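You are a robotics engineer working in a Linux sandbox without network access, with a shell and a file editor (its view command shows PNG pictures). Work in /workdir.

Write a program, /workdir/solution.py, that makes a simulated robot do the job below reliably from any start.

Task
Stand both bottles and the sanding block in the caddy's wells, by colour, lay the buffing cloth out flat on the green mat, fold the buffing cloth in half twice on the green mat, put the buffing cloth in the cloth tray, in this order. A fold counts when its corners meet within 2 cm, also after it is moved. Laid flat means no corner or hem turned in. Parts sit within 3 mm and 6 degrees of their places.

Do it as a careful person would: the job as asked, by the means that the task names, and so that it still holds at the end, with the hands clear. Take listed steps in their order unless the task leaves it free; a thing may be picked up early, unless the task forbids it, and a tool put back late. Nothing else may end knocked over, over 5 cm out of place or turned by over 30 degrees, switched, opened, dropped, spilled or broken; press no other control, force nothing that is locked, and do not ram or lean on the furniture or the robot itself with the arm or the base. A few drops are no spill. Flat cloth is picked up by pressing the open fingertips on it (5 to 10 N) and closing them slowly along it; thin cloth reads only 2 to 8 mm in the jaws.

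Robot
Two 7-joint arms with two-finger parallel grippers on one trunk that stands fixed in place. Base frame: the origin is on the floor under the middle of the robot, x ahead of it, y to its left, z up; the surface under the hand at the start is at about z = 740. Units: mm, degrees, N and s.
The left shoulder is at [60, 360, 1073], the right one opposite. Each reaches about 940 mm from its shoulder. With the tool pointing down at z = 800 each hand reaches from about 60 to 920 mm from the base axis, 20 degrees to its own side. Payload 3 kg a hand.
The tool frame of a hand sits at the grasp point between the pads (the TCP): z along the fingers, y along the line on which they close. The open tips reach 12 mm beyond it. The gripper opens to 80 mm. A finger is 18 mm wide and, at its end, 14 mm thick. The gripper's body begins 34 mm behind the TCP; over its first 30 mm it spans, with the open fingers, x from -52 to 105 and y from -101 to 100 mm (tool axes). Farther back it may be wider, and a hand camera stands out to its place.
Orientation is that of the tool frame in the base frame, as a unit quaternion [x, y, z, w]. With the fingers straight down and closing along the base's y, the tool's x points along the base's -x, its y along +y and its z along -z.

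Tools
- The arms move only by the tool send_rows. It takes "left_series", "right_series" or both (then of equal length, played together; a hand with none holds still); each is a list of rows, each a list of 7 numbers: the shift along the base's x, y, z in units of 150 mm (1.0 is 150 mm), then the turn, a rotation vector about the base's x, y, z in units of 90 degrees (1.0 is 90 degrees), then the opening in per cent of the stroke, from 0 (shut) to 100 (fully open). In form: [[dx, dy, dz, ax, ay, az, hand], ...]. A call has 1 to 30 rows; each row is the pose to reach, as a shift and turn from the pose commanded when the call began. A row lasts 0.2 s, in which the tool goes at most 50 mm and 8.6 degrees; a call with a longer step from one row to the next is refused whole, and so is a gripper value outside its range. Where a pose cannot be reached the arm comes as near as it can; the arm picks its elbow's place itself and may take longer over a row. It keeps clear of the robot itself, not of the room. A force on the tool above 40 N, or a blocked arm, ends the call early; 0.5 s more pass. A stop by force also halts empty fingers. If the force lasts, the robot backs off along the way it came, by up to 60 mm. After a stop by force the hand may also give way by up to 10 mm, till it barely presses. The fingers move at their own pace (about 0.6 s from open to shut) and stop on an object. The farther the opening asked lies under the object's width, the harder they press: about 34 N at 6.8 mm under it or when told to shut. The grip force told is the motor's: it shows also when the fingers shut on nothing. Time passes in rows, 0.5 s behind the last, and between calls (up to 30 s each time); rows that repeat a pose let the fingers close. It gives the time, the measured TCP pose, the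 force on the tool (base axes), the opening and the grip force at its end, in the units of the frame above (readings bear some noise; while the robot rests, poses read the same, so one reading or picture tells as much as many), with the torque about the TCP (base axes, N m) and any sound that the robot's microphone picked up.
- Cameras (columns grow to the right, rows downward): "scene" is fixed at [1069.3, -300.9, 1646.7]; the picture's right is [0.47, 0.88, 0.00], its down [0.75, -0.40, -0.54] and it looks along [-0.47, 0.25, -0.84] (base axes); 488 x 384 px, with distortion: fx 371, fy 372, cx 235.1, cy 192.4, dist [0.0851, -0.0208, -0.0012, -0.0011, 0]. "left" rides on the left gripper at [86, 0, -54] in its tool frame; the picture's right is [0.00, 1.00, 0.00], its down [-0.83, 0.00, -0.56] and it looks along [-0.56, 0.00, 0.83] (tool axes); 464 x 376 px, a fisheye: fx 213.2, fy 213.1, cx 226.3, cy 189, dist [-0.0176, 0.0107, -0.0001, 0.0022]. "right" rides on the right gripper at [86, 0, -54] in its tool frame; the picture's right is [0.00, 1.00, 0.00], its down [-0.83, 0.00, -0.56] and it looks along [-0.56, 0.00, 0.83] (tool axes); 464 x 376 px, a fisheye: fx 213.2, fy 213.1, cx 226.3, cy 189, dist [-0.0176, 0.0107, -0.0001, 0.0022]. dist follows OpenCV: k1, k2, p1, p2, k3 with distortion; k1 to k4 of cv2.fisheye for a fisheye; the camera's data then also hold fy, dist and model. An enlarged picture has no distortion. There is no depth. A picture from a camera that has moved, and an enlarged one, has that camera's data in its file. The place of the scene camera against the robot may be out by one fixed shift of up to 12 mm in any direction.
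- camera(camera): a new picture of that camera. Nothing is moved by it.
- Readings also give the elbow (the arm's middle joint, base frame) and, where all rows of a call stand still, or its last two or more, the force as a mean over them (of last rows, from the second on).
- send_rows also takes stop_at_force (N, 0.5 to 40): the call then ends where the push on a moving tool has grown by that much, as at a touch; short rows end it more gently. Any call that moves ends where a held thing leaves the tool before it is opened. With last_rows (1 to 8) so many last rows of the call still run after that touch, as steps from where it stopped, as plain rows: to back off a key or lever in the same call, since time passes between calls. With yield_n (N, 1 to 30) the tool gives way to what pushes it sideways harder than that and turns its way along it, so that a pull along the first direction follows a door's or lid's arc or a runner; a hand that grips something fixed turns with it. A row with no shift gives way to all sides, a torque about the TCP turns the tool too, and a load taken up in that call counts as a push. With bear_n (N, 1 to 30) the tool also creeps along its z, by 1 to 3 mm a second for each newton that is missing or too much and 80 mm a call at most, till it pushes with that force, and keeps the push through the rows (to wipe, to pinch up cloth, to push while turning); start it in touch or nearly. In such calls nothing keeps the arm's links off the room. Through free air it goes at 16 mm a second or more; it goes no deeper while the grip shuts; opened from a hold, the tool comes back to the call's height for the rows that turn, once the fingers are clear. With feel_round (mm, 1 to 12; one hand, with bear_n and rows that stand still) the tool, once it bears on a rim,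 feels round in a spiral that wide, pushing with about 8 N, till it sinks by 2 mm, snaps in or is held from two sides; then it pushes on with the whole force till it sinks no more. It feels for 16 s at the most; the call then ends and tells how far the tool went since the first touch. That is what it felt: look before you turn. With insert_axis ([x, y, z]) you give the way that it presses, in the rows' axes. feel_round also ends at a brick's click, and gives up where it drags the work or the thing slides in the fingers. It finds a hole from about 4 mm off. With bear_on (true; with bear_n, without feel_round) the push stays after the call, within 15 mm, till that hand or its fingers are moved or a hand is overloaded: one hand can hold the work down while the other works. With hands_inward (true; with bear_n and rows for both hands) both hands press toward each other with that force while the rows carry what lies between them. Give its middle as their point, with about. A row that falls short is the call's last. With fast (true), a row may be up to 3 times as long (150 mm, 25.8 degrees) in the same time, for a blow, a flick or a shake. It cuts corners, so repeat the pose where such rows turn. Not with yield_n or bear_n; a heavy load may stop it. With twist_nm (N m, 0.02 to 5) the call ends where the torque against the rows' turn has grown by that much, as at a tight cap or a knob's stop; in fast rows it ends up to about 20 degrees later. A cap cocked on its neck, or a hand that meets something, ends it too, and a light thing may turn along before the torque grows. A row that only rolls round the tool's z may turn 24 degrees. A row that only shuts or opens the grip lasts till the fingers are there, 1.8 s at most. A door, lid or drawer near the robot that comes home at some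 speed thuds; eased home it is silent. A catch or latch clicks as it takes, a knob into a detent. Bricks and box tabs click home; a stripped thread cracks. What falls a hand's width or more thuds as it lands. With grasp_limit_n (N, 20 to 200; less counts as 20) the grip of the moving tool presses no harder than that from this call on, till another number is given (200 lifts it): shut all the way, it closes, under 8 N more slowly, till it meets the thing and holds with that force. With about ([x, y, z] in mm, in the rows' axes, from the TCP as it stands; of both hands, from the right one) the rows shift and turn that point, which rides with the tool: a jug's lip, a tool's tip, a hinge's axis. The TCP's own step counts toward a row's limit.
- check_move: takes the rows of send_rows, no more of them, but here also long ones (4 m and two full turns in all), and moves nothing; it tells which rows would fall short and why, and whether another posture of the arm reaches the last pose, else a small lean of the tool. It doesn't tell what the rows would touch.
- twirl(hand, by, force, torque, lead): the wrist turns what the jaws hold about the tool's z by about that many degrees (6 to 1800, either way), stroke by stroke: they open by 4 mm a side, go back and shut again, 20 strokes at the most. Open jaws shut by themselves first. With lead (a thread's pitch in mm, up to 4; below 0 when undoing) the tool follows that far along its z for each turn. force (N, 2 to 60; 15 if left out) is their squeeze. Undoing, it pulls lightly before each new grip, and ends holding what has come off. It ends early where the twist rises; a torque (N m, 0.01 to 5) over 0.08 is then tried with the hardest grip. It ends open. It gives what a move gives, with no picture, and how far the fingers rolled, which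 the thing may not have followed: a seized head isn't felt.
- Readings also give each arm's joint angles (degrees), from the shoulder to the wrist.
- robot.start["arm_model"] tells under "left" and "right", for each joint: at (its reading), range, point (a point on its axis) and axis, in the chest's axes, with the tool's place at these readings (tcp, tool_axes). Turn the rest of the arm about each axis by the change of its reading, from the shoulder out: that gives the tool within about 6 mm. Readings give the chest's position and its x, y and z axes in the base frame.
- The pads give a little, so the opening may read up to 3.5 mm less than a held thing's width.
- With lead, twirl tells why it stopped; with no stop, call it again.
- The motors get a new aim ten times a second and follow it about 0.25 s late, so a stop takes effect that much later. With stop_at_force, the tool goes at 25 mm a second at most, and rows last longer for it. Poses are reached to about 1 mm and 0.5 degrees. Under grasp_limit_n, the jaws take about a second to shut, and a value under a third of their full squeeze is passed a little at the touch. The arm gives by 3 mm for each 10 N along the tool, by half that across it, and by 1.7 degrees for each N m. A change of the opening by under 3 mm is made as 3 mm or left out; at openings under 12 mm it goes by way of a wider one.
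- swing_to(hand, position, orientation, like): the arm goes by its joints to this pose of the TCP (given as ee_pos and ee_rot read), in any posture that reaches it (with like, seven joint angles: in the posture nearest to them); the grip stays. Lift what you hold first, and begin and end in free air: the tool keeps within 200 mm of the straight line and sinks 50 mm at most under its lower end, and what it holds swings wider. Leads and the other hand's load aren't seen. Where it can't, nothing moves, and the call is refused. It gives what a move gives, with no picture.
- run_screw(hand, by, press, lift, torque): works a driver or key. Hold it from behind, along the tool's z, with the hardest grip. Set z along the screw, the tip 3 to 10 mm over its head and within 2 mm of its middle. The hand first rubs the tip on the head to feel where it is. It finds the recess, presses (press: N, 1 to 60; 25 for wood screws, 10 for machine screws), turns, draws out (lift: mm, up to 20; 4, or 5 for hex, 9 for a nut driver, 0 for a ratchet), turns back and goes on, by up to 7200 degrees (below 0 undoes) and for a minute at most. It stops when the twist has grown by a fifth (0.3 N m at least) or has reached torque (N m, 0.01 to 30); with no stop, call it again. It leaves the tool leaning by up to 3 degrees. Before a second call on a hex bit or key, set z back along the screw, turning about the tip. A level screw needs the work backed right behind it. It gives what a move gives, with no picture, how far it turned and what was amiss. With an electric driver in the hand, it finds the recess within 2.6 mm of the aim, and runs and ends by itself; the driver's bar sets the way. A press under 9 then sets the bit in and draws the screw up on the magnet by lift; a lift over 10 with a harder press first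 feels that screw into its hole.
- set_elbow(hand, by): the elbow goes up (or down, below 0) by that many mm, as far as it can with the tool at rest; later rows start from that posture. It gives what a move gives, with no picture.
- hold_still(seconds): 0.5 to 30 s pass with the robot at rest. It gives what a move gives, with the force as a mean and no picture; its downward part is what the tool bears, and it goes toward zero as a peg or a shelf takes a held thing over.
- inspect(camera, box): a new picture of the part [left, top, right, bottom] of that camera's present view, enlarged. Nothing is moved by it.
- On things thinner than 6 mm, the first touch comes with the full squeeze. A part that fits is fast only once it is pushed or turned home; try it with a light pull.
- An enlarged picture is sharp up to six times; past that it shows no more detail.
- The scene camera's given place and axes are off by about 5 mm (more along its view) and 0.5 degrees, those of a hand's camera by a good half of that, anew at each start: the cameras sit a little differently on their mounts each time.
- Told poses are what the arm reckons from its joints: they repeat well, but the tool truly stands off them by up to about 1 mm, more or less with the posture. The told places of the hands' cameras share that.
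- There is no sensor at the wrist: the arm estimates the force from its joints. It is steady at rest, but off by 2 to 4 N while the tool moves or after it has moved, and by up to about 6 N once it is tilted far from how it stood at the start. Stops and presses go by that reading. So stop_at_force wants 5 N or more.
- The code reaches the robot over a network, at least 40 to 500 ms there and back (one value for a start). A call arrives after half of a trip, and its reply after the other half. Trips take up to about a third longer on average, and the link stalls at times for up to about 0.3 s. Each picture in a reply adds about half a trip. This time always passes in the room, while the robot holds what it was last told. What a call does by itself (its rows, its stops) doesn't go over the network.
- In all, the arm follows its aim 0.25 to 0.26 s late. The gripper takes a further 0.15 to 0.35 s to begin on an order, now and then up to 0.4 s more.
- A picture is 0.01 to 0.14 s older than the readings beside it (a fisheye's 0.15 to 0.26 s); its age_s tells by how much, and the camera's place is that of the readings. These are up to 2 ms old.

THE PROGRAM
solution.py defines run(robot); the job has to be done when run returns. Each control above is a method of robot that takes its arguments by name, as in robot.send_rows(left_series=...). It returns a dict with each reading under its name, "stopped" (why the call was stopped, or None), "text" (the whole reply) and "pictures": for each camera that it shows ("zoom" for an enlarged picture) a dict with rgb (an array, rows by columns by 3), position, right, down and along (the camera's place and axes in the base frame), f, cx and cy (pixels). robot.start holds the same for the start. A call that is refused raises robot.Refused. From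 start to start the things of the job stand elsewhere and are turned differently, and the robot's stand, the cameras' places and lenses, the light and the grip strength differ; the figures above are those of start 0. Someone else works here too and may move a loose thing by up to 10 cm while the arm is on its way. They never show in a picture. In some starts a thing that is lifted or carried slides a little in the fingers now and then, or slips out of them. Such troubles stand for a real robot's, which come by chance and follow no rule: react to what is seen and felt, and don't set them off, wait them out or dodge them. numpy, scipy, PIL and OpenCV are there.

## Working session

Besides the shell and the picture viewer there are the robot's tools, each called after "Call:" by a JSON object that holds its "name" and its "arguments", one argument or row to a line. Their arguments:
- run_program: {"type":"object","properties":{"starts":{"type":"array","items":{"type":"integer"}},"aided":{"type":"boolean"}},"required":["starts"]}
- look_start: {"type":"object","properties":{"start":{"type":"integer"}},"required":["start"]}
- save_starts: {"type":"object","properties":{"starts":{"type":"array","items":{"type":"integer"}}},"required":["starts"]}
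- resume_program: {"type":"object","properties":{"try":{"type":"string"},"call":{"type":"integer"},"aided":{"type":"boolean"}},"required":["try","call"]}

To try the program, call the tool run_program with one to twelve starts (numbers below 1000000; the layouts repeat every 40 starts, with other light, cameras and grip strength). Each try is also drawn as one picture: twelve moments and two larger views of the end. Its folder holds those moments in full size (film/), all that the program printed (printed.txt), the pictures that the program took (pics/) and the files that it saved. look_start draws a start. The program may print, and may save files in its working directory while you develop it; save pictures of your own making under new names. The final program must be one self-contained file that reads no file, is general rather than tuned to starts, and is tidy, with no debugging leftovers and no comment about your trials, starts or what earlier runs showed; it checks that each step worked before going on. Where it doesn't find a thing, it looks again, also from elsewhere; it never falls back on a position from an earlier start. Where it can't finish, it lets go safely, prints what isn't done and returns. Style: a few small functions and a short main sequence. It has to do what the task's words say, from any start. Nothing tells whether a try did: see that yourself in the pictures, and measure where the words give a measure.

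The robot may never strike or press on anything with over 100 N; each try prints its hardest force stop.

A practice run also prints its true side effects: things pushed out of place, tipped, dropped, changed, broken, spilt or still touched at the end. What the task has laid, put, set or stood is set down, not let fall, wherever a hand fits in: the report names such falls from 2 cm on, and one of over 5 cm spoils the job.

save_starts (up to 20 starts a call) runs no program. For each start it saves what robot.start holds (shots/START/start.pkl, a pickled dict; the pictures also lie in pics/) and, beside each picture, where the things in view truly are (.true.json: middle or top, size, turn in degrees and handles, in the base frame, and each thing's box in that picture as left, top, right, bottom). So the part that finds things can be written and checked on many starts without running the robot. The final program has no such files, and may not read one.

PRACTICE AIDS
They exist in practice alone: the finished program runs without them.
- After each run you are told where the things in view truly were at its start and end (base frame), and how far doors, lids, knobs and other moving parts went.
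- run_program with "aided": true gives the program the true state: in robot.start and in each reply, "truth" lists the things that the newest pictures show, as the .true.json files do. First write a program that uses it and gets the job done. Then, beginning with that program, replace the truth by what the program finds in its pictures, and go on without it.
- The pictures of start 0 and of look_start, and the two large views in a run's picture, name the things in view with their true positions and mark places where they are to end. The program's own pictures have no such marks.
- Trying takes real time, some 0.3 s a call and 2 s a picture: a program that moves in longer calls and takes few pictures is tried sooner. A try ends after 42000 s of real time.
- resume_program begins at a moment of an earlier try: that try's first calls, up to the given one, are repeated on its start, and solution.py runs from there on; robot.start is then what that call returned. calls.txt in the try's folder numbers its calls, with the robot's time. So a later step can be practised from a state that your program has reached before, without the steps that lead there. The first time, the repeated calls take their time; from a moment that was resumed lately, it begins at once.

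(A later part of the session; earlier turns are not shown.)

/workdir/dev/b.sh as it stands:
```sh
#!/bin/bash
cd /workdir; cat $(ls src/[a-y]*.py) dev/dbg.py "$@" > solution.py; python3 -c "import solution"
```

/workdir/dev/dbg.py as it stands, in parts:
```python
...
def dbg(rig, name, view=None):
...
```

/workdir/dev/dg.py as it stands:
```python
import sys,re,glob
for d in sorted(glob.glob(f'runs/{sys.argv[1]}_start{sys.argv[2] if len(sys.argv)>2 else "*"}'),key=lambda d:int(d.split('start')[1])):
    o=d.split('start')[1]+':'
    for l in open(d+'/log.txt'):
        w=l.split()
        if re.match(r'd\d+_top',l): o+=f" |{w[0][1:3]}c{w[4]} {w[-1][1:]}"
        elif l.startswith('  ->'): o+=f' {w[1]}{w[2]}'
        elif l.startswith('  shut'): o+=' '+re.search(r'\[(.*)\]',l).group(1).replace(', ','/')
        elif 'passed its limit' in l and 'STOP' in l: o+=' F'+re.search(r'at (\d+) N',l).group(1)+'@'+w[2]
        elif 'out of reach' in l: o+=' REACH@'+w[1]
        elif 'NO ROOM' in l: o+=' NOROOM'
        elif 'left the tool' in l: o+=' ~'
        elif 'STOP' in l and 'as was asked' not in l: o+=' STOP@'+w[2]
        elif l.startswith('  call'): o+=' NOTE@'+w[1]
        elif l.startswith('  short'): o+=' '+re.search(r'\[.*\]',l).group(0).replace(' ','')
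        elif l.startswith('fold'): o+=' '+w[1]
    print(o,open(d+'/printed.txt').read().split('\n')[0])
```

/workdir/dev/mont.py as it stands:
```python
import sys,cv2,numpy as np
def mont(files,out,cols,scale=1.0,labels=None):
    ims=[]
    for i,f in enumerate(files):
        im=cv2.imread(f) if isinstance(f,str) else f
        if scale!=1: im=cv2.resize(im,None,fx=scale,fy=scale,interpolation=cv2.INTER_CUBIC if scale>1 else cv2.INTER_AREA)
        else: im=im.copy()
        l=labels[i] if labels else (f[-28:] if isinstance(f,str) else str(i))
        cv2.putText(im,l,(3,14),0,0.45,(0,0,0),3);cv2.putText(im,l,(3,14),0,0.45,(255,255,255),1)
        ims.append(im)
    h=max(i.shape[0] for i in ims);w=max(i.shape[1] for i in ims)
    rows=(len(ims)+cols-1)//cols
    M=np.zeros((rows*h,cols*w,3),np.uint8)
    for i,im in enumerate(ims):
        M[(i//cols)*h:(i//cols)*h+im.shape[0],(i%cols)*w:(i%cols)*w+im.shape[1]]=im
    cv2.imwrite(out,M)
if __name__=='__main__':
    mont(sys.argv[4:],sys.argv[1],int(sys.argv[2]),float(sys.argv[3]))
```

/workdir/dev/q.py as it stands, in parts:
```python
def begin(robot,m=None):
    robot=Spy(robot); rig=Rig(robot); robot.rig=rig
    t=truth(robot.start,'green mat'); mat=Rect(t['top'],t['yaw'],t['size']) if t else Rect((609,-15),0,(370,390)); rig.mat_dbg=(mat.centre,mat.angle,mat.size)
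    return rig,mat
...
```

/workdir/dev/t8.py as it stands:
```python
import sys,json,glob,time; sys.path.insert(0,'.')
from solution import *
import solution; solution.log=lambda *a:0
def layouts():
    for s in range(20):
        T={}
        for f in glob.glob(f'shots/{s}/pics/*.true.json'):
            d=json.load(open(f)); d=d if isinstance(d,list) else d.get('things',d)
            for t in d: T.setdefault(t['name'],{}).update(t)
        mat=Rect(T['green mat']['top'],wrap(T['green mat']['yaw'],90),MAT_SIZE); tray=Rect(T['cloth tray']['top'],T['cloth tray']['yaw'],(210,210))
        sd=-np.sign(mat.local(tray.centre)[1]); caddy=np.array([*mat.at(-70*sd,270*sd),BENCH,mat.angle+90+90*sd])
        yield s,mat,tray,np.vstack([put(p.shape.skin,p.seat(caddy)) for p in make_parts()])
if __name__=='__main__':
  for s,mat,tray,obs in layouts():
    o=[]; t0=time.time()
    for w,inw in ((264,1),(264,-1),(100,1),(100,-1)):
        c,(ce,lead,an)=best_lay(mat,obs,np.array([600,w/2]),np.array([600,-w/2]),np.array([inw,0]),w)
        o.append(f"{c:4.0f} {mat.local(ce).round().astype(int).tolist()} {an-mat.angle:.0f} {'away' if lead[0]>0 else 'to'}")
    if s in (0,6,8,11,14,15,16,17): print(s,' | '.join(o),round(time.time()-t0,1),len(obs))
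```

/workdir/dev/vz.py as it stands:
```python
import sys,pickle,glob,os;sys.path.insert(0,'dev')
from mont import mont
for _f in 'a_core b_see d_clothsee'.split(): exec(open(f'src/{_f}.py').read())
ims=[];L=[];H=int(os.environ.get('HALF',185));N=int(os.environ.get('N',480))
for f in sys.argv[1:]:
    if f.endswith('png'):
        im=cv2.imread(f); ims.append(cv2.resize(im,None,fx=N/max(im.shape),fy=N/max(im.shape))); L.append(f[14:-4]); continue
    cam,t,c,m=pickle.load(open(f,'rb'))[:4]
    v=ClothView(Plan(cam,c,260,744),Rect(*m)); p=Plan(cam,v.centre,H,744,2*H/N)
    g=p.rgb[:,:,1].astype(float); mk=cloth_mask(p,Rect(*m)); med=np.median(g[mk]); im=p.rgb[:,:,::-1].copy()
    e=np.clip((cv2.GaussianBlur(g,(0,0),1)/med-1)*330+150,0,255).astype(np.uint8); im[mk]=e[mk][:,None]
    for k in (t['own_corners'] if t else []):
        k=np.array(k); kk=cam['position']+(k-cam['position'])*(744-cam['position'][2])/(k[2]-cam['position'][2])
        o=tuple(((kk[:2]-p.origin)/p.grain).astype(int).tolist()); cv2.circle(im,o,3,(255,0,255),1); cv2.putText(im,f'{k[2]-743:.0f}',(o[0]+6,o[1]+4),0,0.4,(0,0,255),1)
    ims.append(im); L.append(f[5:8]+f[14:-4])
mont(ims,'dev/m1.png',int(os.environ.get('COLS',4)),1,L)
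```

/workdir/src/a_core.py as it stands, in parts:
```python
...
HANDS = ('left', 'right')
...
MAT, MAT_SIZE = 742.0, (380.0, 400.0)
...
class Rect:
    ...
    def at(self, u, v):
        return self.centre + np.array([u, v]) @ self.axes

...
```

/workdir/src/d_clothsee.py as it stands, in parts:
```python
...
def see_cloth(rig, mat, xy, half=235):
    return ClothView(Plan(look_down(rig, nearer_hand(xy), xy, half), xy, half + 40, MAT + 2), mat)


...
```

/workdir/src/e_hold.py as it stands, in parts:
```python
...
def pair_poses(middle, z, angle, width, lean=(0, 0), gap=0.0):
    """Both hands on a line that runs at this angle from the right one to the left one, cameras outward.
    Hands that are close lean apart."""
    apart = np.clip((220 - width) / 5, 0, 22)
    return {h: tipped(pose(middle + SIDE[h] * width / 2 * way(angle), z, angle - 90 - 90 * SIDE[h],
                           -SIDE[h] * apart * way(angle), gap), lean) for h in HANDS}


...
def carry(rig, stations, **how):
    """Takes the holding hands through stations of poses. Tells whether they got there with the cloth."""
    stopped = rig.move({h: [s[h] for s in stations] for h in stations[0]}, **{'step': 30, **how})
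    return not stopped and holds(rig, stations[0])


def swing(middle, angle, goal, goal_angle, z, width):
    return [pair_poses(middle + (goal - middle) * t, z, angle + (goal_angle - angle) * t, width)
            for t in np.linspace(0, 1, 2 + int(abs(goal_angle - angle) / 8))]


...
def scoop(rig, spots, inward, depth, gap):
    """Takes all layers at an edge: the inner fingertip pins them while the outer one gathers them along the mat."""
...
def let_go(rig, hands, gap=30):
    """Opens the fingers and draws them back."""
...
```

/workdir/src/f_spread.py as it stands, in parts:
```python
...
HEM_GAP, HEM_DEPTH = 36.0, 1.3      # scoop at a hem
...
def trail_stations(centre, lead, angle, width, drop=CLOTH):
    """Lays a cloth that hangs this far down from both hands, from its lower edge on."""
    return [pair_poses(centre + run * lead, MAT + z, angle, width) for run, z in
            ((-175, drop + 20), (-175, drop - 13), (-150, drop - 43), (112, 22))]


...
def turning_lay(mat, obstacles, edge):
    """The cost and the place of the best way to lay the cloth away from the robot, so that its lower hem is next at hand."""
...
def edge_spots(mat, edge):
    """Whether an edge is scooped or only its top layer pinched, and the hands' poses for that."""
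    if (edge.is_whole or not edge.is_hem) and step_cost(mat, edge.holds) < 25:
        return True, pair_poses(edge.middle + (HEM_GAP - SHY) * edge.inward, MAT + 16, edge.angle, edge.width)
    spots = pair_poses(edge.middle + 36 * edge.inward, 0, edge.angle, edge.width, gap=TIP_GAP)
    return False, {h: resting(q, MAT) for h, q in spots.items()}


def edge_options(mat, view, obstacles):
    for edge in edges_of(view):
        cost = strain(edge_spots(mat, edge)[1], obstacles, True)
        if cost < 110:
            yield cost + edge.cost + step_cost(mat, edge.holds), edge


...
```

Call:
{"name": "run_program", "arguments": {
  "starts": [3,4,5,6,8,14,16,17],
  "aided": true
}}

```text
start 3: the program ran to its end; ended at 447 s after 158 calls; force stops 1, the hardest at 48 N; side effects: none; picture: runs/076_start3/film.png
truly, at the start (base frame, mm): polish bottle middle [803.0, -377.0, 790.0], turned 156.0 degrees; sealant bottle middle [525.0, -371.0, 786.0], turned -92.0 degrees; sanding block middle [627.0, -382.0, 763.0], turned -106.0 degrees; buffing cloth middle [662.0, -13.0, 762.0], its own corners [[716.0, -37.0, 743.0], [752.0, 25.0, 758.0], [599.0, -42.0, 743.0], [603.0, -103.0, 747.0]], 23% lying open; green mat top [650.0, -18.0, 742.0], turned 93.0 degrees; cloth tray top [747.0, 351.0, 744.0], turned 92.0 degrees; wiring chart middle [407.0, -824.0, 930.0], turned 93.0 degrees; right lamp cluster middle [559.0, -609.0, 804.0], turned 93.0 degrees; breakout box middle [562.0, -815.0, 786.0], turned 93.0 degrees; cloth tray middle [747.0, 351.0, 752.0], turned 92.0 degrees
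truly, at the end (base frame, mm): polish bottle middle [803.0, -377.0, 790.0], turned 156.0 degrees; sealant bottle middle [525.0, -371.0, 786.0], turned -92.0 degrees; sanding block middle [627.0, -382.0, 763.0], turned -106.0 degrees; buffing cloth middle [720.0, 11.0, 754.0], its own corners [[745.0, 152.0, 751.0], [581.0, 91.0, 744.0], [800.0, 18.0, 747.0], [726.0, -93.0, 770.0]], 37% lying open; green mat top [650.0, -18.0, 742.0], turned 93.0 degrees; cloth tray top [747.0, 351.0, 744.0], turned 92.0 degrees; polishing caddy middle [736.0, -283.0, 754.0], turned -177.0 degrees; cloth tray middle [747.0, 351.0, 752.0], turned 92.0 degrees
the cloth does not lie flat

start 4: the program ran to its end; ended at 431 s after 150 calls; force stops 1, the hardest at 54 N; side effects: none; picture: runs/076_start4/film.png
truly, at the start (base frame, mm): polish bottle middle [500.0, 271.0, 790.0], turned -180.0 degrees; sealant bottle middle [717.0, 332.0, 786.0], turned 171.0 degrees; sanding block middle [834.0, 325.0, 763.0], turned 152.0 degrees; buffing cloth middle [665.0, 28.0, 765.0], its own corners [[630.0, 94.0, 743.0], [582.0, 19.0, 763.0], [744.0, 19.0, 743.0], [751.0, 83.0, 754.0]], 23% lying open; green mat top [695.0, -17.0, 742.0], turned -94.0 degrees; cloth tray top [596.0, -376.0, 744.0], turned -103.0 degrees; polishing caddy middle [645.0, 258.0, 754.0], turned -4.0 degrees; cloth tray middle [596.0, -376.0, 752.0], turned -103.0 degrees; red test lead middle [644.0, 529.0, 742.0]; red plug middle [760.0, 495.0, 746.0], turned -94.0 degrees
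truly, at the end (base frame, mm): polish bottle middle [500.0, 271.0, 790.0], turned -180.0 degrees; sealant bottle middle [717.0, 332.0, 786.0], turned 171.0 degrees; sanding block middle [834.0, 325.0, 763.0], turned 152.0 degrees; buffing cloth middle [750.0, 56.0, 749.0], its own corners [[817.0, -131.0, 749.0], [868.0, 131.0, 757.0], [586.0, 169.0, 746.0], [825.0, 113.0, 744.0]], 52% lying open; green mat top [695.0, -17.0, 742.0], turned -94.0 degrees; cloth tray top [596.0, -376.0, 744.0], turned -103.0 degrees; polishing caddy middle [645.0, 258.0, 754.0], turned -4.0 degrees; cloth tray middle [596.0, -376.0, 752.0], turned -103.0 degrees; red plug middle [760.0, 495.0, 746.0], turned -94.0 degrees
the cloth does not lie flat

start 5: the program ran to its end; ended at 499 s after 164 calls; force stops 1, the hardest at 63 N; side effects: none; picture: runs/076_start5/film.png
truly, at the start (base frame, mm): polish bottle middle [763.0, -383.0, 790.0], turned -50.0 degrees; sealant bottle middle [537.0, -292.0, 786.0], turned -34.0 degrees; sanding block middle [659.0, -336.0, 763.0], turned -30.0 degrees; buffing cloth middle [646.0, 117.0, 762.0], its own corners [[696.0, 48.0, 743.0], [738.0, 115.0, 757.0], [568.0, 120.0, 743.0], [608.0, 59.0, 754.0]], 24% lying open; green mat top [686.0, 50.0, 742.0], turned 86.0 degrees; cloth tray top [773.0, 383.0, 744.0], turned 80.0 degrees; right lamp cluster middle [518.0, -525.0, 804.0], turned 86.0 degrees; red plug middle [621.0, -462.0, 746.0], turned 86.0 degrees; cloth tray middle [773.0, 383.0, 752.0], turned 80.0 degrees; polishing caddy middle [736.0, -225.0, 754.0], turned 176.0 degrees; red plug middle [617.0, -512.0, 746.0], turned 86.0 degrees
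truly, at the end (base frame, mm): polish bottle middle [763.0, -383.0, 790.0], turned -50.0 degrees; sealant bottle middle [537.0, -292.0, 786.0], turned -34.0 degrees; sanding block middle [659.0, -336.0, 763.0], turned -30.0 degrees; buffing cloth middle [603.0, 26.0, 753.0], its own corners [[691.0, -67.0, 743.0], [663.0, 84.0, 779.0], [502.0, 96.0, 746.0], [457.0, -47.0, 741.0]], 41% lying open; green mat top [686.0, 50.0, 742.0], turned 86.0 degrees; cloth tray top [773.0, 383.0, 744.0], turned 80.0 degrees; polishing caddy middle [736.0, -225.0, 754.0], turned 176.0 degrees; cloth tray middle [773.0, 383.0, 752.0], turned 80.0 degrees; red plug middle [621.0, -462.0, 746.0], turned 86.0 degrees; red test lead middle [737.0, -496.0, 742.0]
the cloth does not lie flat

start 6: the program ran to its end; ended at 444 s after 147 calls; force stops 0; side effects: none; picture: runs/076_start6/film.png
truly, at the start (base frame, mm): polish bottle middle [523.0, 111.0, 790.0], turned 143.0 degrees; sealant bottle middle [874.0, 12.0, 786.0], turned 113.0 degrees; sanding block middle [604.0, 213.0, 763.0], turned -174.0 degrees; buffing cloth middle [796.0, -281.0, 759.0], its own corners [[747.0, -244.0, 743.0], [695.0, -300.0, 768.0], [840.0, -295.0, 743.0], [838.0, -186.0, 743.0]], 27% lying open; green mat top [748.0, -235.0, 742.0], turned -104.0 degrees; cloth tray top [692.0, -598.0, 744.0], turned -119.0 degrees; polishing caddy middle [744.0, 44.0, 754.0], turned -14.0 degrees; red test lead middle [787.0, 311.0, 742.0]; red plug middle [897.0, 259.0, 746.0], turned -104.0 degrees
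truly, at the end (base frame, mm): polish bottle middle [523.0, 111.0, 790.0], turned 143.0 degrees; sealant bottle middle [874.0, 12.0, 786.0], turned 113.0 degrees; sanding block middle [604.0, 213.0, 763.0], turned -174.0 degrees; buffing cloth middle [717.0, -266.0, 756.0], its own corners [[649.0, -428.0, 742.0], [743.0, -198.0, 743.0], [740.0, -106.0, 764.0], [769.0, -300.0, 743.0]], 31% lying open; green mat top [748.0, -235.0, 742.0], turned -104.0 degrees; cloth tray top [692.0, -598.0, 744.0], turned -119.0 degrees; cloth tray middle [692.0, -598.0, 752.0], turned -119.0 degrees; polishing caddy middle [744.0, 44.0, 754.0], turned -14.0 degrees
the cloth does not lie flat

start 8: the program ran to its end; ended at 509 s after 164 calls; force stops 0; side effects: none; picture: runs/076_start8/film.png
truly, at the start (base frame, mm): polish bottle middle [382.0, 305.0, 790.0], turned 10.0 degrees; sealant bottle middle [747.0, 486.0, 786.0], turned 31.0 degrees; sanding block middle [571.0, 453.0, 763.0], turned -23.0 degrees; buffing cloth middle [795.0, 211.0, 761.0], its own corners [[737.0, 230.0, 743.0], [708.0, 159.0, 754.0], [852.0, 227.0, 746.0], [837.0, 322.0, 754.0]], 24% lying open; green mat top [728.0, 127.0, 742.0], turned -80.0 degrees; cloth tray top [667.0, -244.0, 744.0], turned -74.0 degrees; polishing caddy middle [614.0, 381.0, 754.0], turned 10.0 degrees; red test lead middle [548.0, 644.0, 742.0]; red plug middle [670.0, 639.0, 746.0], turned -80.0 degrees
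truly, at the end (base frame, mm): polish bottle middle [382.0, 305.0, 790.0], turned 10.0 degrees; sealant bottle middle [747.0, 486.0, 786.0], turned 31.0 degrees; sanding block middle [571.0, 453.0, 763.0], turned -23.0 degrees; buffing cloth middle [619.0, 89.0, 753.0], its own corners [[692.0, -44.0, 743.0], [585.0, 102.0, 757.0], [590.0, 139.0, 756.0], [514.0, -4.0, 745.0]], 40% lying open; green mat top [728.0, 127.0, 742.0], turned -80.0 degrees; cloth tray top [667.0, -244.0, 744.0], turned -74.0 degrees; cloth tray middle [667.0, -244.0, 752.0], turned -74.0 degrees; polishing caddy middle [614.0, 381.0, 754.0], turned 10.0 degrees
the cloth does not lie flat

start 14: the program ran to its end; ended at 439 s after 165 calls; force stops 0; side effects: none; picture: runs/076_start14/film.png
truly, at the start (base frame, mm): polish bottle middle [871.0, -199.0, 790.0], turned -47.0 degrees; sealant bottle middle [648.0, -206.0, 786.0], turned 137.0 degrees; sanding block middle [717.0, -303.0, 763.0], turned -109.0 degrees; buffing cloth middle [632.0, 199.0, 761.0], its own corners [[674.0, 166.0, 743.0], [711.0, 243.0, 762.0], [582.0, 173.0, 743.0], [610.0, 106.0, 743.0]], 22% lying open; green mat top [709.0, 166.0, 742.0], turned 81.0 degrees; cloth tray top [820.0, 501.0, 744.0], turned 94.0 degrees; red plug middle [605.0, -339.0, 746.0], turned 81.0 degrees; right lamp cluster middle [498.0, -394.0, 804.0], turned 81.0 degrees; red plug middle [598.0, -388.0, 746.0], turned 81.0 degrees; red test lead middle [719.0, -382.0, 742.0]; polishing caddy middle [738.0, -111.0, 754.0], turned 171.0 degrees; blue plug middle [590.0, -438.0, 746.0], turned 81.0 degrees; blue test lead middle [704.0, -481.0, 742.0]; blue plug middle [583.0, -487.0, 746.0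], turned 81.0 degrees; green plug middle [575.0, -537.0, 746.0], turned 81.0 degrees; breakout box middle [458.0, -595.0, 786.0], turned 81.0 degrees
truly, at the end (base frame, mm): polish bottle middle [871.0, -199.0, 790.0], turned -47.0 degrees; sealant bottle middle [648.0, -206.0, 786.0], turned 137.0 degrees; sanding block middle [717.0, -303.0, 763.0], turned -109.0 degrees; buffing cloth middle [606.0, 150.0, 756.0], its own corners [[659.0, 311.0, 773.0], [605.0, 124.0, 773.0], [638.0, 48.0, 743.0], [482.0, 173.0, 741.0]], 32% lying open; green mat top [709.0, 166.0, 742.0], turned 81.0 degrees; cloth tray top [820.0, 501.0, 744.0], turned 94.0 degrees; polishing caddy middle [738.0, -111.0, 754.0], turned 171.0 degrees
the cloth does not lie flat

start 16: the program ran to its end; ended at 417 s after 142 calls; force stops 0; side effects: none; picture: runs/076_start16/film.png
truly, at the start (base frame, mm): polish bottle middle [577.0, 442.0, 790.0], turned 43.0 degrees; sealant bottle middle [776.0, 553.0, 786.0], turned -138.0 degrees; sanding block middle [706.0, 540.0, 763.0], turned -161.0 degrees; buffing cloth middle [726.0, 51.0, 761.0], its own corners [[687.0, 90.0, 743.0], [637.0, 21.0, 757.0], [748.0, 90.0, 748.0], [761.0, 142.0, 745.0]], 20% lying open; green mat top [739.0, 107.0, 742.0], turned -79.0 degrees; cloth tray top [715.0, -262.0, 744.0], turned -65.0 degrees; blue test lead middle [530.0, 719.0, 742.0]; red test lead middle [549.0, 621.0, 742.0]
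truly, at the end (base frame, mm): polish bottle middle [577.0, 442.0, 790.0], turned 43.0 degrees; sealant bottle middle [776.0, 553.0, 786.0], turned -138.0 degrees; sanding block middle [706.0, 540.0, 763.0], turned -161.0 degrees; buffing cloth middle [651.0, 39.0, 753.0], its own corners [[554.0, 29.0, 751.0], [570.0, -29.0, 743.0], [560.0, 110.0, 747.0], [629.0, 171.0, 743.0]], 35% lying open; green mat top [739.0, 107.0, 742.0], turned -79.0 degrees; cloth tray top [715.0, -262.0, 744.0], turned -65.0 degrees; polishing caddy middle [620.0, 359.0, 754.0], turned 11.0 degrees; cloth tray middle [715.0, -262.0, 752.0], turned -65.0 degrees
the cloth does not lie flat

start 17: the program ran to its end; ended at 454 s after 159 calls; force stops 1, the hardest at 48 N; side effects: none; picture: runs/076_start17/film.png
truly, at the start (base frame, mm): polish bottle middle [415.0, 230.0, 790.0], turned 165.0 degrees; sealant bottle middle [756.0, 223.0, 786.0], turned -2.0 degrees; sanding block middle [703.0, 303.0, 763.0], turned -20.0 degrees; buffing cloth middle [708.0, -158.0, 763.0], its own corners [[641.0, -127.0, 743.0], [624.0, -213.0, 756.0], [750.0, -129.0, 743.0], [723.0, -56.0, 744.0]], 23% lying open; green mat top [688.0, -132.0, 742.0], turned -95.0 degrees; cloth tray top [635.0, -473.0, 744.0], turned -107.0 degrees; cloth tray middle [635.0, -473.0, 752.0], turned -107.0 degrees; polishing caddy middle [640.0, 143.0, 754.0], turned -5.0 degrees; red test lead middle [641.0, 414.0, 742.0]; red plug middle [757.0, 379.0, 746.0], turned -95.0 degrees; red plug middle [761.0, 429.0, 746.0], turned -95.0 degrees; blue test lead middle [648.0, 513.0, 742.0]; right lamp cluster middle [860.0, 441.0, 804.0], turned -95.0 degrees
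truly, at the end (base frame, mm): polish bottle middle [415.0, 230.0, 790.0], turned 165.0 degrees; sealant bottle middle [756.0, 223.0, 786.0], turned -2.0 degrees; sanding block middle [703.0, 303.0, 763.0], turned -20.0 degrees; buffing cloth middle [655.0, -136.0, 754.0], its own corners [[722.0, -315.0, 743.0], [624.0, -147.0, 751.0], [633.0, 55.0, 743.0], [630.0, -162.0, 758.0]], 44% lying open; green mat top [688.0, -132.0, 742.0], turned -95.0 degrees; cloth tray top [635.0, -473.0, 744.0], turned -107.0 degrees; polishing caddy middle [640.0, 143.0, 754.0], turned -5.0 degrees; red plug middle [757.0, 379.0, 746.0], turned -95.0 degrees; red test lead middle [641.0, 414.0, 742.0]; red plug middle [761.0, 429.0, 746.0], turned -95.0 degrees
the cloth does not lie flat
```

```bash
cd /workdir && python3 dev/dg.py 076; ROWS=1 COLS=9 SC=0.38 python3 dev/t12.py runs/076_start{3,4,5,6,8,14,16,17}
```

```text
3: |01c21 .23 tip598 5.1 |02c33 .28 tip265 ~ 4.9 |03c45 .31 fold451w172s ~ 2.7/3.6 |04c62 .3 hem343w105p ~ 4.8/3.0 |05c79 .35 hem262w96p F48@88 3.2/4.0 |06c97 .24 tip999 3.2 |07c111 .43 fold429w179s 2.5/4.4 |08c128 .43 fold477w120s 2.3/2.1 |09c145 .43 hem205w169p 2.9/2.9 the cloth does not lie flat
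4: |01c21 .23 tip583 4.8 |02c33 .34 hem273w90p F54@42 2.6/3.0 |03c51 .47 hem326w114p 3.3/7.8 |04c68 .41 tip660 3.3 |05c82 .33 SQUARE191w193s ~ 3.3/3.0 |06c98 .66 fold502w196s REACH@102 |07c105 .66 tip577 3.0 |08c120 .39 fold415w266s 3.3/2.6 |09c136 .48 fold446w181s 3.0/2.2 the cloth does not lie flat
5: |01c24 .24 tip633 ~ 3.5 |02c36 .35 fold456w190s 3.5/2.4 |03c53 .66 hem234w116p F63@60 3.5/2.7 |04c70 .63 fold444w169s 3.5/1.9 |05c87 .66 hem159w122p 5.4/2.7 |06c104 .59 tip286 3.0 |07c116 .48 fold421w184s 2.4/2.7 |08c132 .48 hem253w119p 10.5/2.2 |09c149 .6 hem257w86p ~ 3.5/2.7 the cloth does not lie flat
6: |01c21 .27 tip999 7.2 |02c33 .29 tip999 4.3 |03c45 .34 tip999 ~ 3.1 |04c57 .43 fold496w112s 2.6/3.8 |05c73 .5 hem320w96p 3.6/2.6 |06c90 .52 hem286w117p 2.9/8.6 |07c107 .37 fold515w127s 2.9/2.4 |08c125 .33 tip429 5.0 |09c137 .28 tip321 4.6 the cloth does not lie flat
8: |01c23 .24 tip999 3.9 |02c36 .34 fold427w154s 2.6/3.0 |03c52 .47 hem317w117p 3.6/2.5 |04c69 .42 hem360w94p 2.9/3.5 |05c86 .43 hem290w110p 2.7/4.2 |06c103 .45 tip523 2.7 |07c115 .4 hem343w110p ~ 4.5/3.2 |08c133 .46 hem307w113p 2.7/3.5 |09c151 .4 hem341w111p 3.8/0.0 the cloth does not lie flat
14: |01c22 .22 tip378 ~ 3.4 |02c35 .39 hem235w113p 9.5/3.1 |03c52 .51 hem244w113p 0.0/2.5 |04c69 .5 fold534w116s 2.5/4.2 |05c86 .55 hem172w125p 2.8/3.1 |06c103 .44 tip344 2.8 |07c115 .39 fold437w161s 3.6/2.5 |08c132 .5 fold440w182s 2.5/2.5 |09c148 .59 SQUARE177w184p ~ 5.9/2.2 ~ the cloth does not lie flat
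16: |01c24 .2 tip551 6.2 |02c36 .28 tip226 7.0 |03c48 .3 fold503w126s REACH@51 |04c54 .3 fold509w143s 0.0/4.6 |05c71 .31 tip623 8.4 |06c83 .23 tip534 7.3 |07c95 .36 fold491w113s 4.3/7.8 |08c112 .34 fold523w114s 3.8/7.3 |09c129 .36 fold515w114s 3.8/2.4 the cloth does not lie flat
17: |01c21 .23 tip999 ~ 4.2 |02c33 .39 fold446w155s 3.4/3.5 |03c50 .42 hem189w163p 3.0/4.2 |04c66 .43 fold544w112s 4.5/1.9 |05c83 .36 hem430w82p 4.5/3.7 |06c101 .44 tip218 3.4 |07c114 .39 fold466w139s 4.0/3.0 |08c131 .45 hem343w105p F48@139 3.7/3.4 |09c149 .41 tip999 2.7 the cloth does not lie flat
```

View /workdir/dev/m1.png

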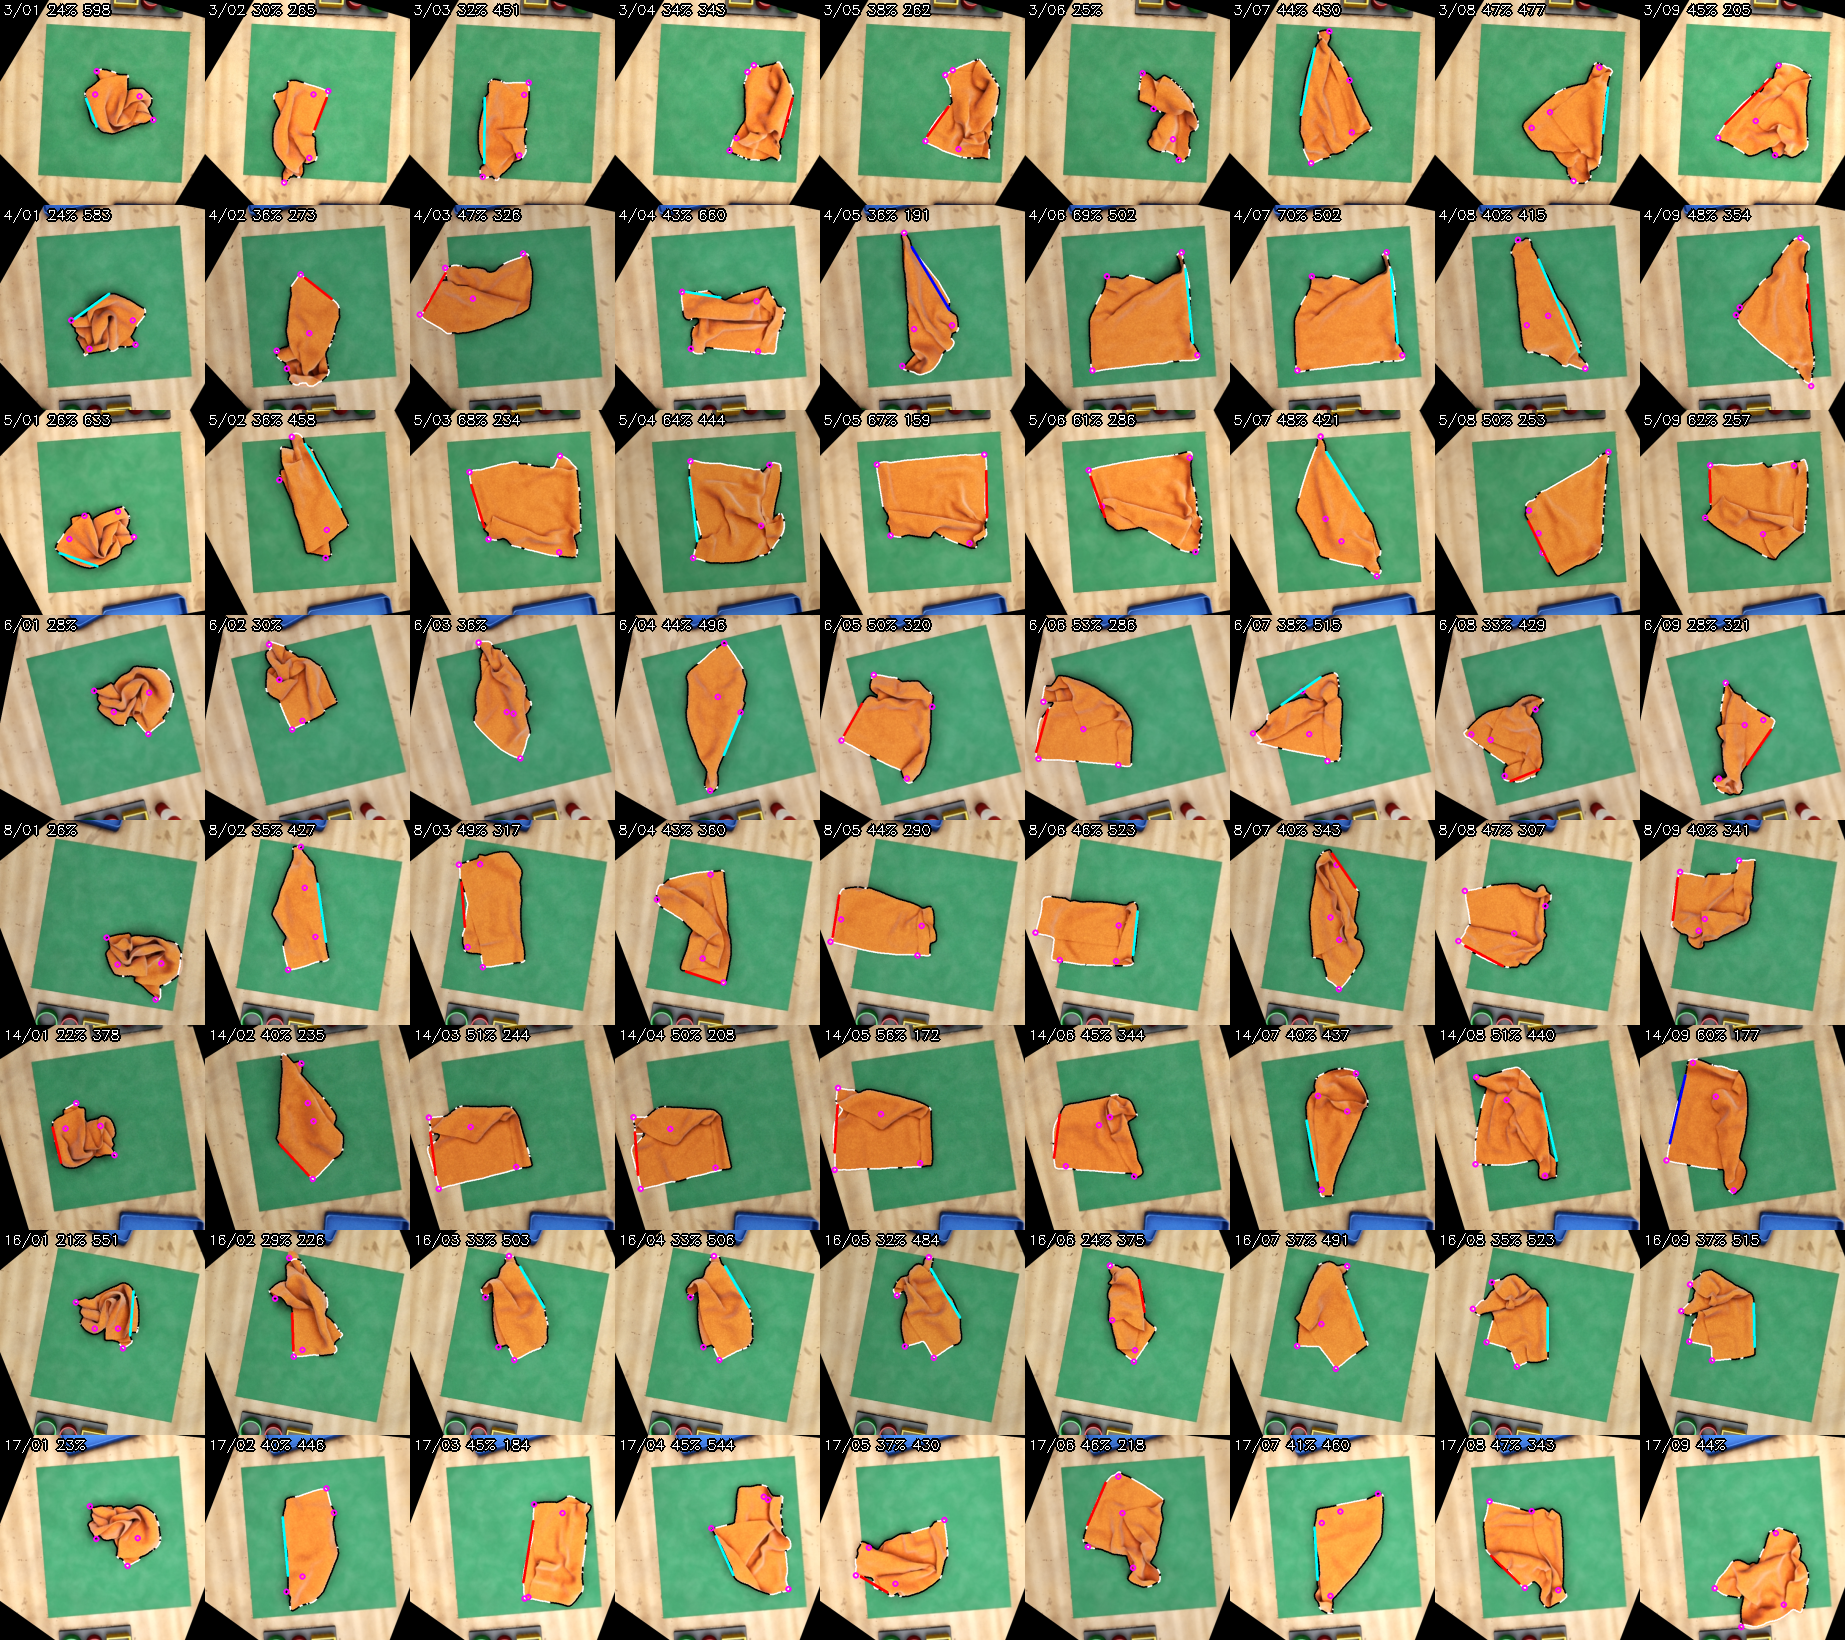

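```bash
cd /workdir && sed -n 110,128p runs/076_start3/calls.txt | cut -c1-110; cat > dev/k7.py <<'E'

def shake(rig,hands,v,n=4):
    rows=[[*(np.array(v)*s/150).tolist(),0,0,0,0] for s in [1,1,0,0]*n]
    rig.read=rig.robot.send_rows(**{h+'_series':rows for h in hands},fast=True)
def run(robot):
    rig,mat=begin(robot); obs=np.zeros((1,3))
    v=see_cloth(rig,mat,mat.at(-30,0)); edge=min(edge_options(mat,v,obs),key=first)[1]
    sc,spots=edge_spots(mat,edge); scoop(rig,spots,edge.inward,4,HEM_GAP)
    carry(rig,[pair_poses(edge.middle+60*edge.inward,MAT+150,edge.angle,edge.width),*swing(edge.middle+60*edge.inward,edge.angle,np.array([600,0]),70,MAT+380,edge.width)],hold=5)
    dbg(rig,'hang')
    shake(rig,HANDS,[0,0,100]); dbg(rig,'zshake')
    shake(rig,HANDS,[120,-40,0]); dbg(rig,'xshake')
    lay=turning_lay(mat,obs,edge)[1]
    carry(rig,trail_stations(*lay,edge.width,326)); let_go(rig,HANDS)
    dbg(rig,'top',see_cloth(rig,mat,mat.at(-30,0)))
E
dev/b.sh dev/q.py dev/k7.py; cat dev/s.sh dev/z.sh
```

```text
110 312.5 s send_rows
111 312.8 s inspect
112 316.9 s send_rows
113 321.5 s send_rows
114 323.8 s send_rows
115 325.7 s send_rows
116 327.9 s send_rows
117 329.0 s send_rows
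118 330.1 s send_rows
119 332.0 s send_rows
120 338.8 s send_rows
121 343.7 s send_rows
122 348.1 s send_rows
123 354.0 s send_rows
124 355.7 s send_rows
125 359.2 s send_rows
126 362.4 s send_rows
127 364.3 s swing_to
128 364.5 s inspect
#!/bin/bash
cd /workdir; d=$(ls -d runs/* | tail -1); cut -c1-${W:-200} $d/log.txt | grep -v '^settle'; echo $d; tail -1 $d/calls.txt; rm -f dev/m1.png; SC=${1:-0.65} COLS=${2:-4} python3 dev/vt.py $d
#!/bin/bash
cd /workdir; d=$(ls -d runs/* | tail -1); cut -c1-${W:-170} $d/log.txt | grep -v '^settle\|as was asked'; echo $d $(tail -1 $d/calls.txt); rm -f dev/m1.png; python3 dev/vz.py $d/d[0-9]*${1:-top}*
```

Call:
{"name": "resume_program", "arguments": {
  "try": "076_start3",
  "call": 111,
  "aided": true
}}

```text
start 3: the program ran to its end; ended at 389 s after 27 calls; force stops 1, the hardest at 48 N; side effects: none; picture: runs/077_start3/film.png
truly, at the start (base frame, mm): polish bottle middle [803.0, -377.0, 790.0], turned 156.0 degrees; sealant bottle middle [525.0, -371.0, 786.0], turned -92.0 degrees; sanding block middle [627.0, -382.0, 763.0], turned -106.0 degrees; buffing cloth middle [662.0, -13.0, 762.0], its own corners [[716.0, -37.0, 743.0], [752.0, 25.0, 758.0], [599.0, -42.0, 743.0], [603.0, -103.0, 747.0]], 23% lying open; green mat top [650.0, -18.0, 742.0], turned 93.0 degrees; cloth tray top [747.0, 351.0, 744.0], turned 92.0 degrees; wiring chart middle [407.0, -824.0, 930.0], turned 93.0 degrees; right lamp cluster middle [559.0, -609.0, 804.0], turned 93.0 degrees; breakout box middle [562.0, -815.0, 786.0], turned 93.0 degrees; cloth tray middle [747.0, 351.0, 752.0], turned 92.0 degrees
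truly, at the end (base frame, mm): polish bottle middle [803.0, -377.0, 790.0], turned 156.0 degrees; sealant bottle middle [525.0, -371.0, 786.0], turned -92.0 degrees; sanding block middle [627.0, -382.0, 763.0], turned -106.0 degrees; buffing cloth middle [699.0, 0.0, 751.0], its own corners [[750.0, 145.0, 758.0], [543.0, 100.0, 748.0], [631.0, -116.0, 743.0], [819.0, -96.0, 748.0]], 63% lying open; green mat top [650.0, -18.0, 742.0], turned 93.0 degrees; cloth tray top [747.0, 351.0, 744.0], turned 92.0 degrees
```

```bash
cd /workdir && dev/z.sh
```

```text
  pressed [(1.6, 7.0, -0.27), (0.4, 6.5, 0.22)]
  shut [2.3, 3.8] call 15
d01_hang t 348.6 call 17 [2.3, 3.8] [[630, 131, 1106], [626, 90, 877], [567, -170, 976], [587, -123, 1108]] 0.13
d02_zshake t 352.9 call 19 [2.3, 3.8] [[630, 131, 1107], [612, 99, 878], [595, -162, 977], [588, -122, 1108]] 0.13
d03_xshake t 367.0 call 21 [2.3, 3.8] [[628, 130, 1105], [627, 89, 876], [581, -169, 977], [588, -123, 1108]] 0.13
d04_top t 388.7 call 27 [80.0, 79.8] [[750, 145, 758], [543, 100, 748], [631, -116, 743], [819, -96, 748]] 0.63
runs/077_start3 138 388.9 s inspect
```

View /workdir/dev/m1.png

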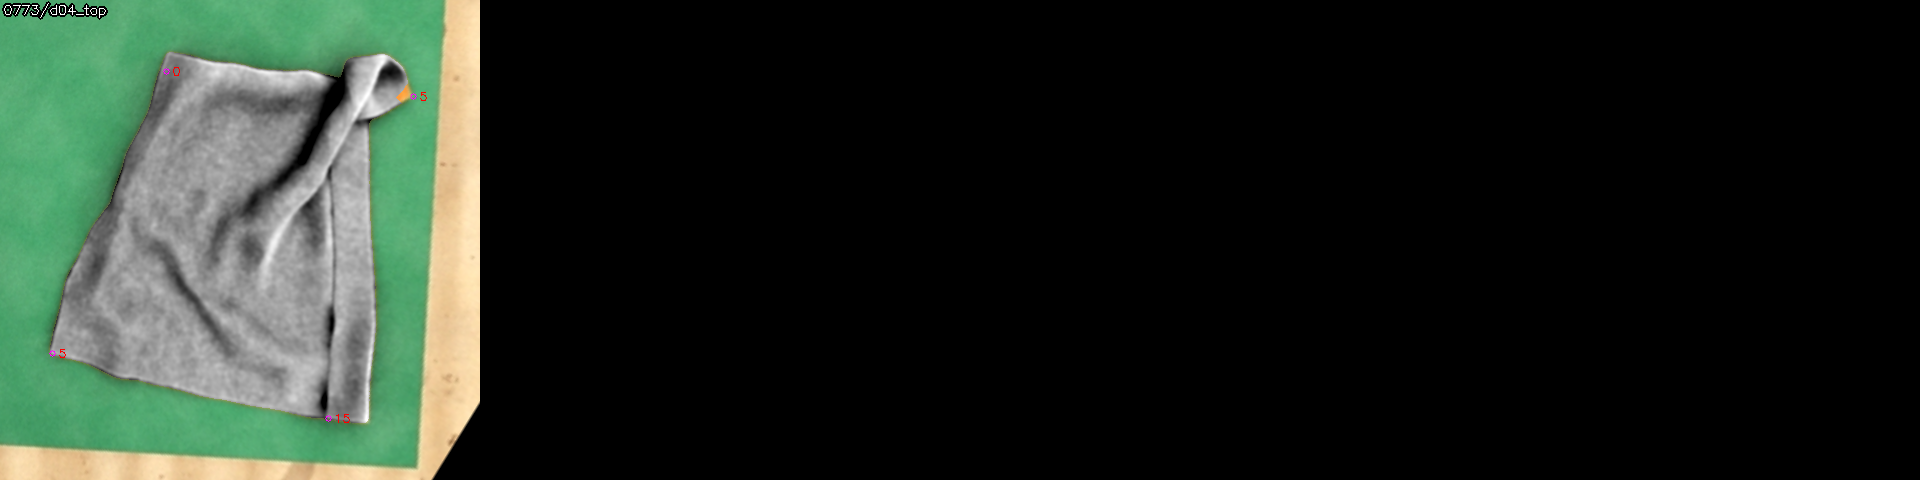

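```bash
cd /workdir && ls runs | tail -2 && COLS=3 N=500 python3 dev/vz.py runs/077_start3/d0[123]*.png; tail -14 runs/077_start3/calls.txt | tr '\n' ';'
```

```text
076_start8
077_start3
125 336.5 s send_rows;126 343.7 s send_rows;127 348.6 s send_rows;128 348.9 s inspect;129 352.9 s send_rows;130 353.1 s inspect;131 367.0 s send_rows;132 367.2 s inspect;133 372.9 s send_rows;134 378.9 s send_rows;135 381.3 s send_rows;136 385.6 s send_rows;137 388.7 s send_rows;138 388.9 s inspect;
```

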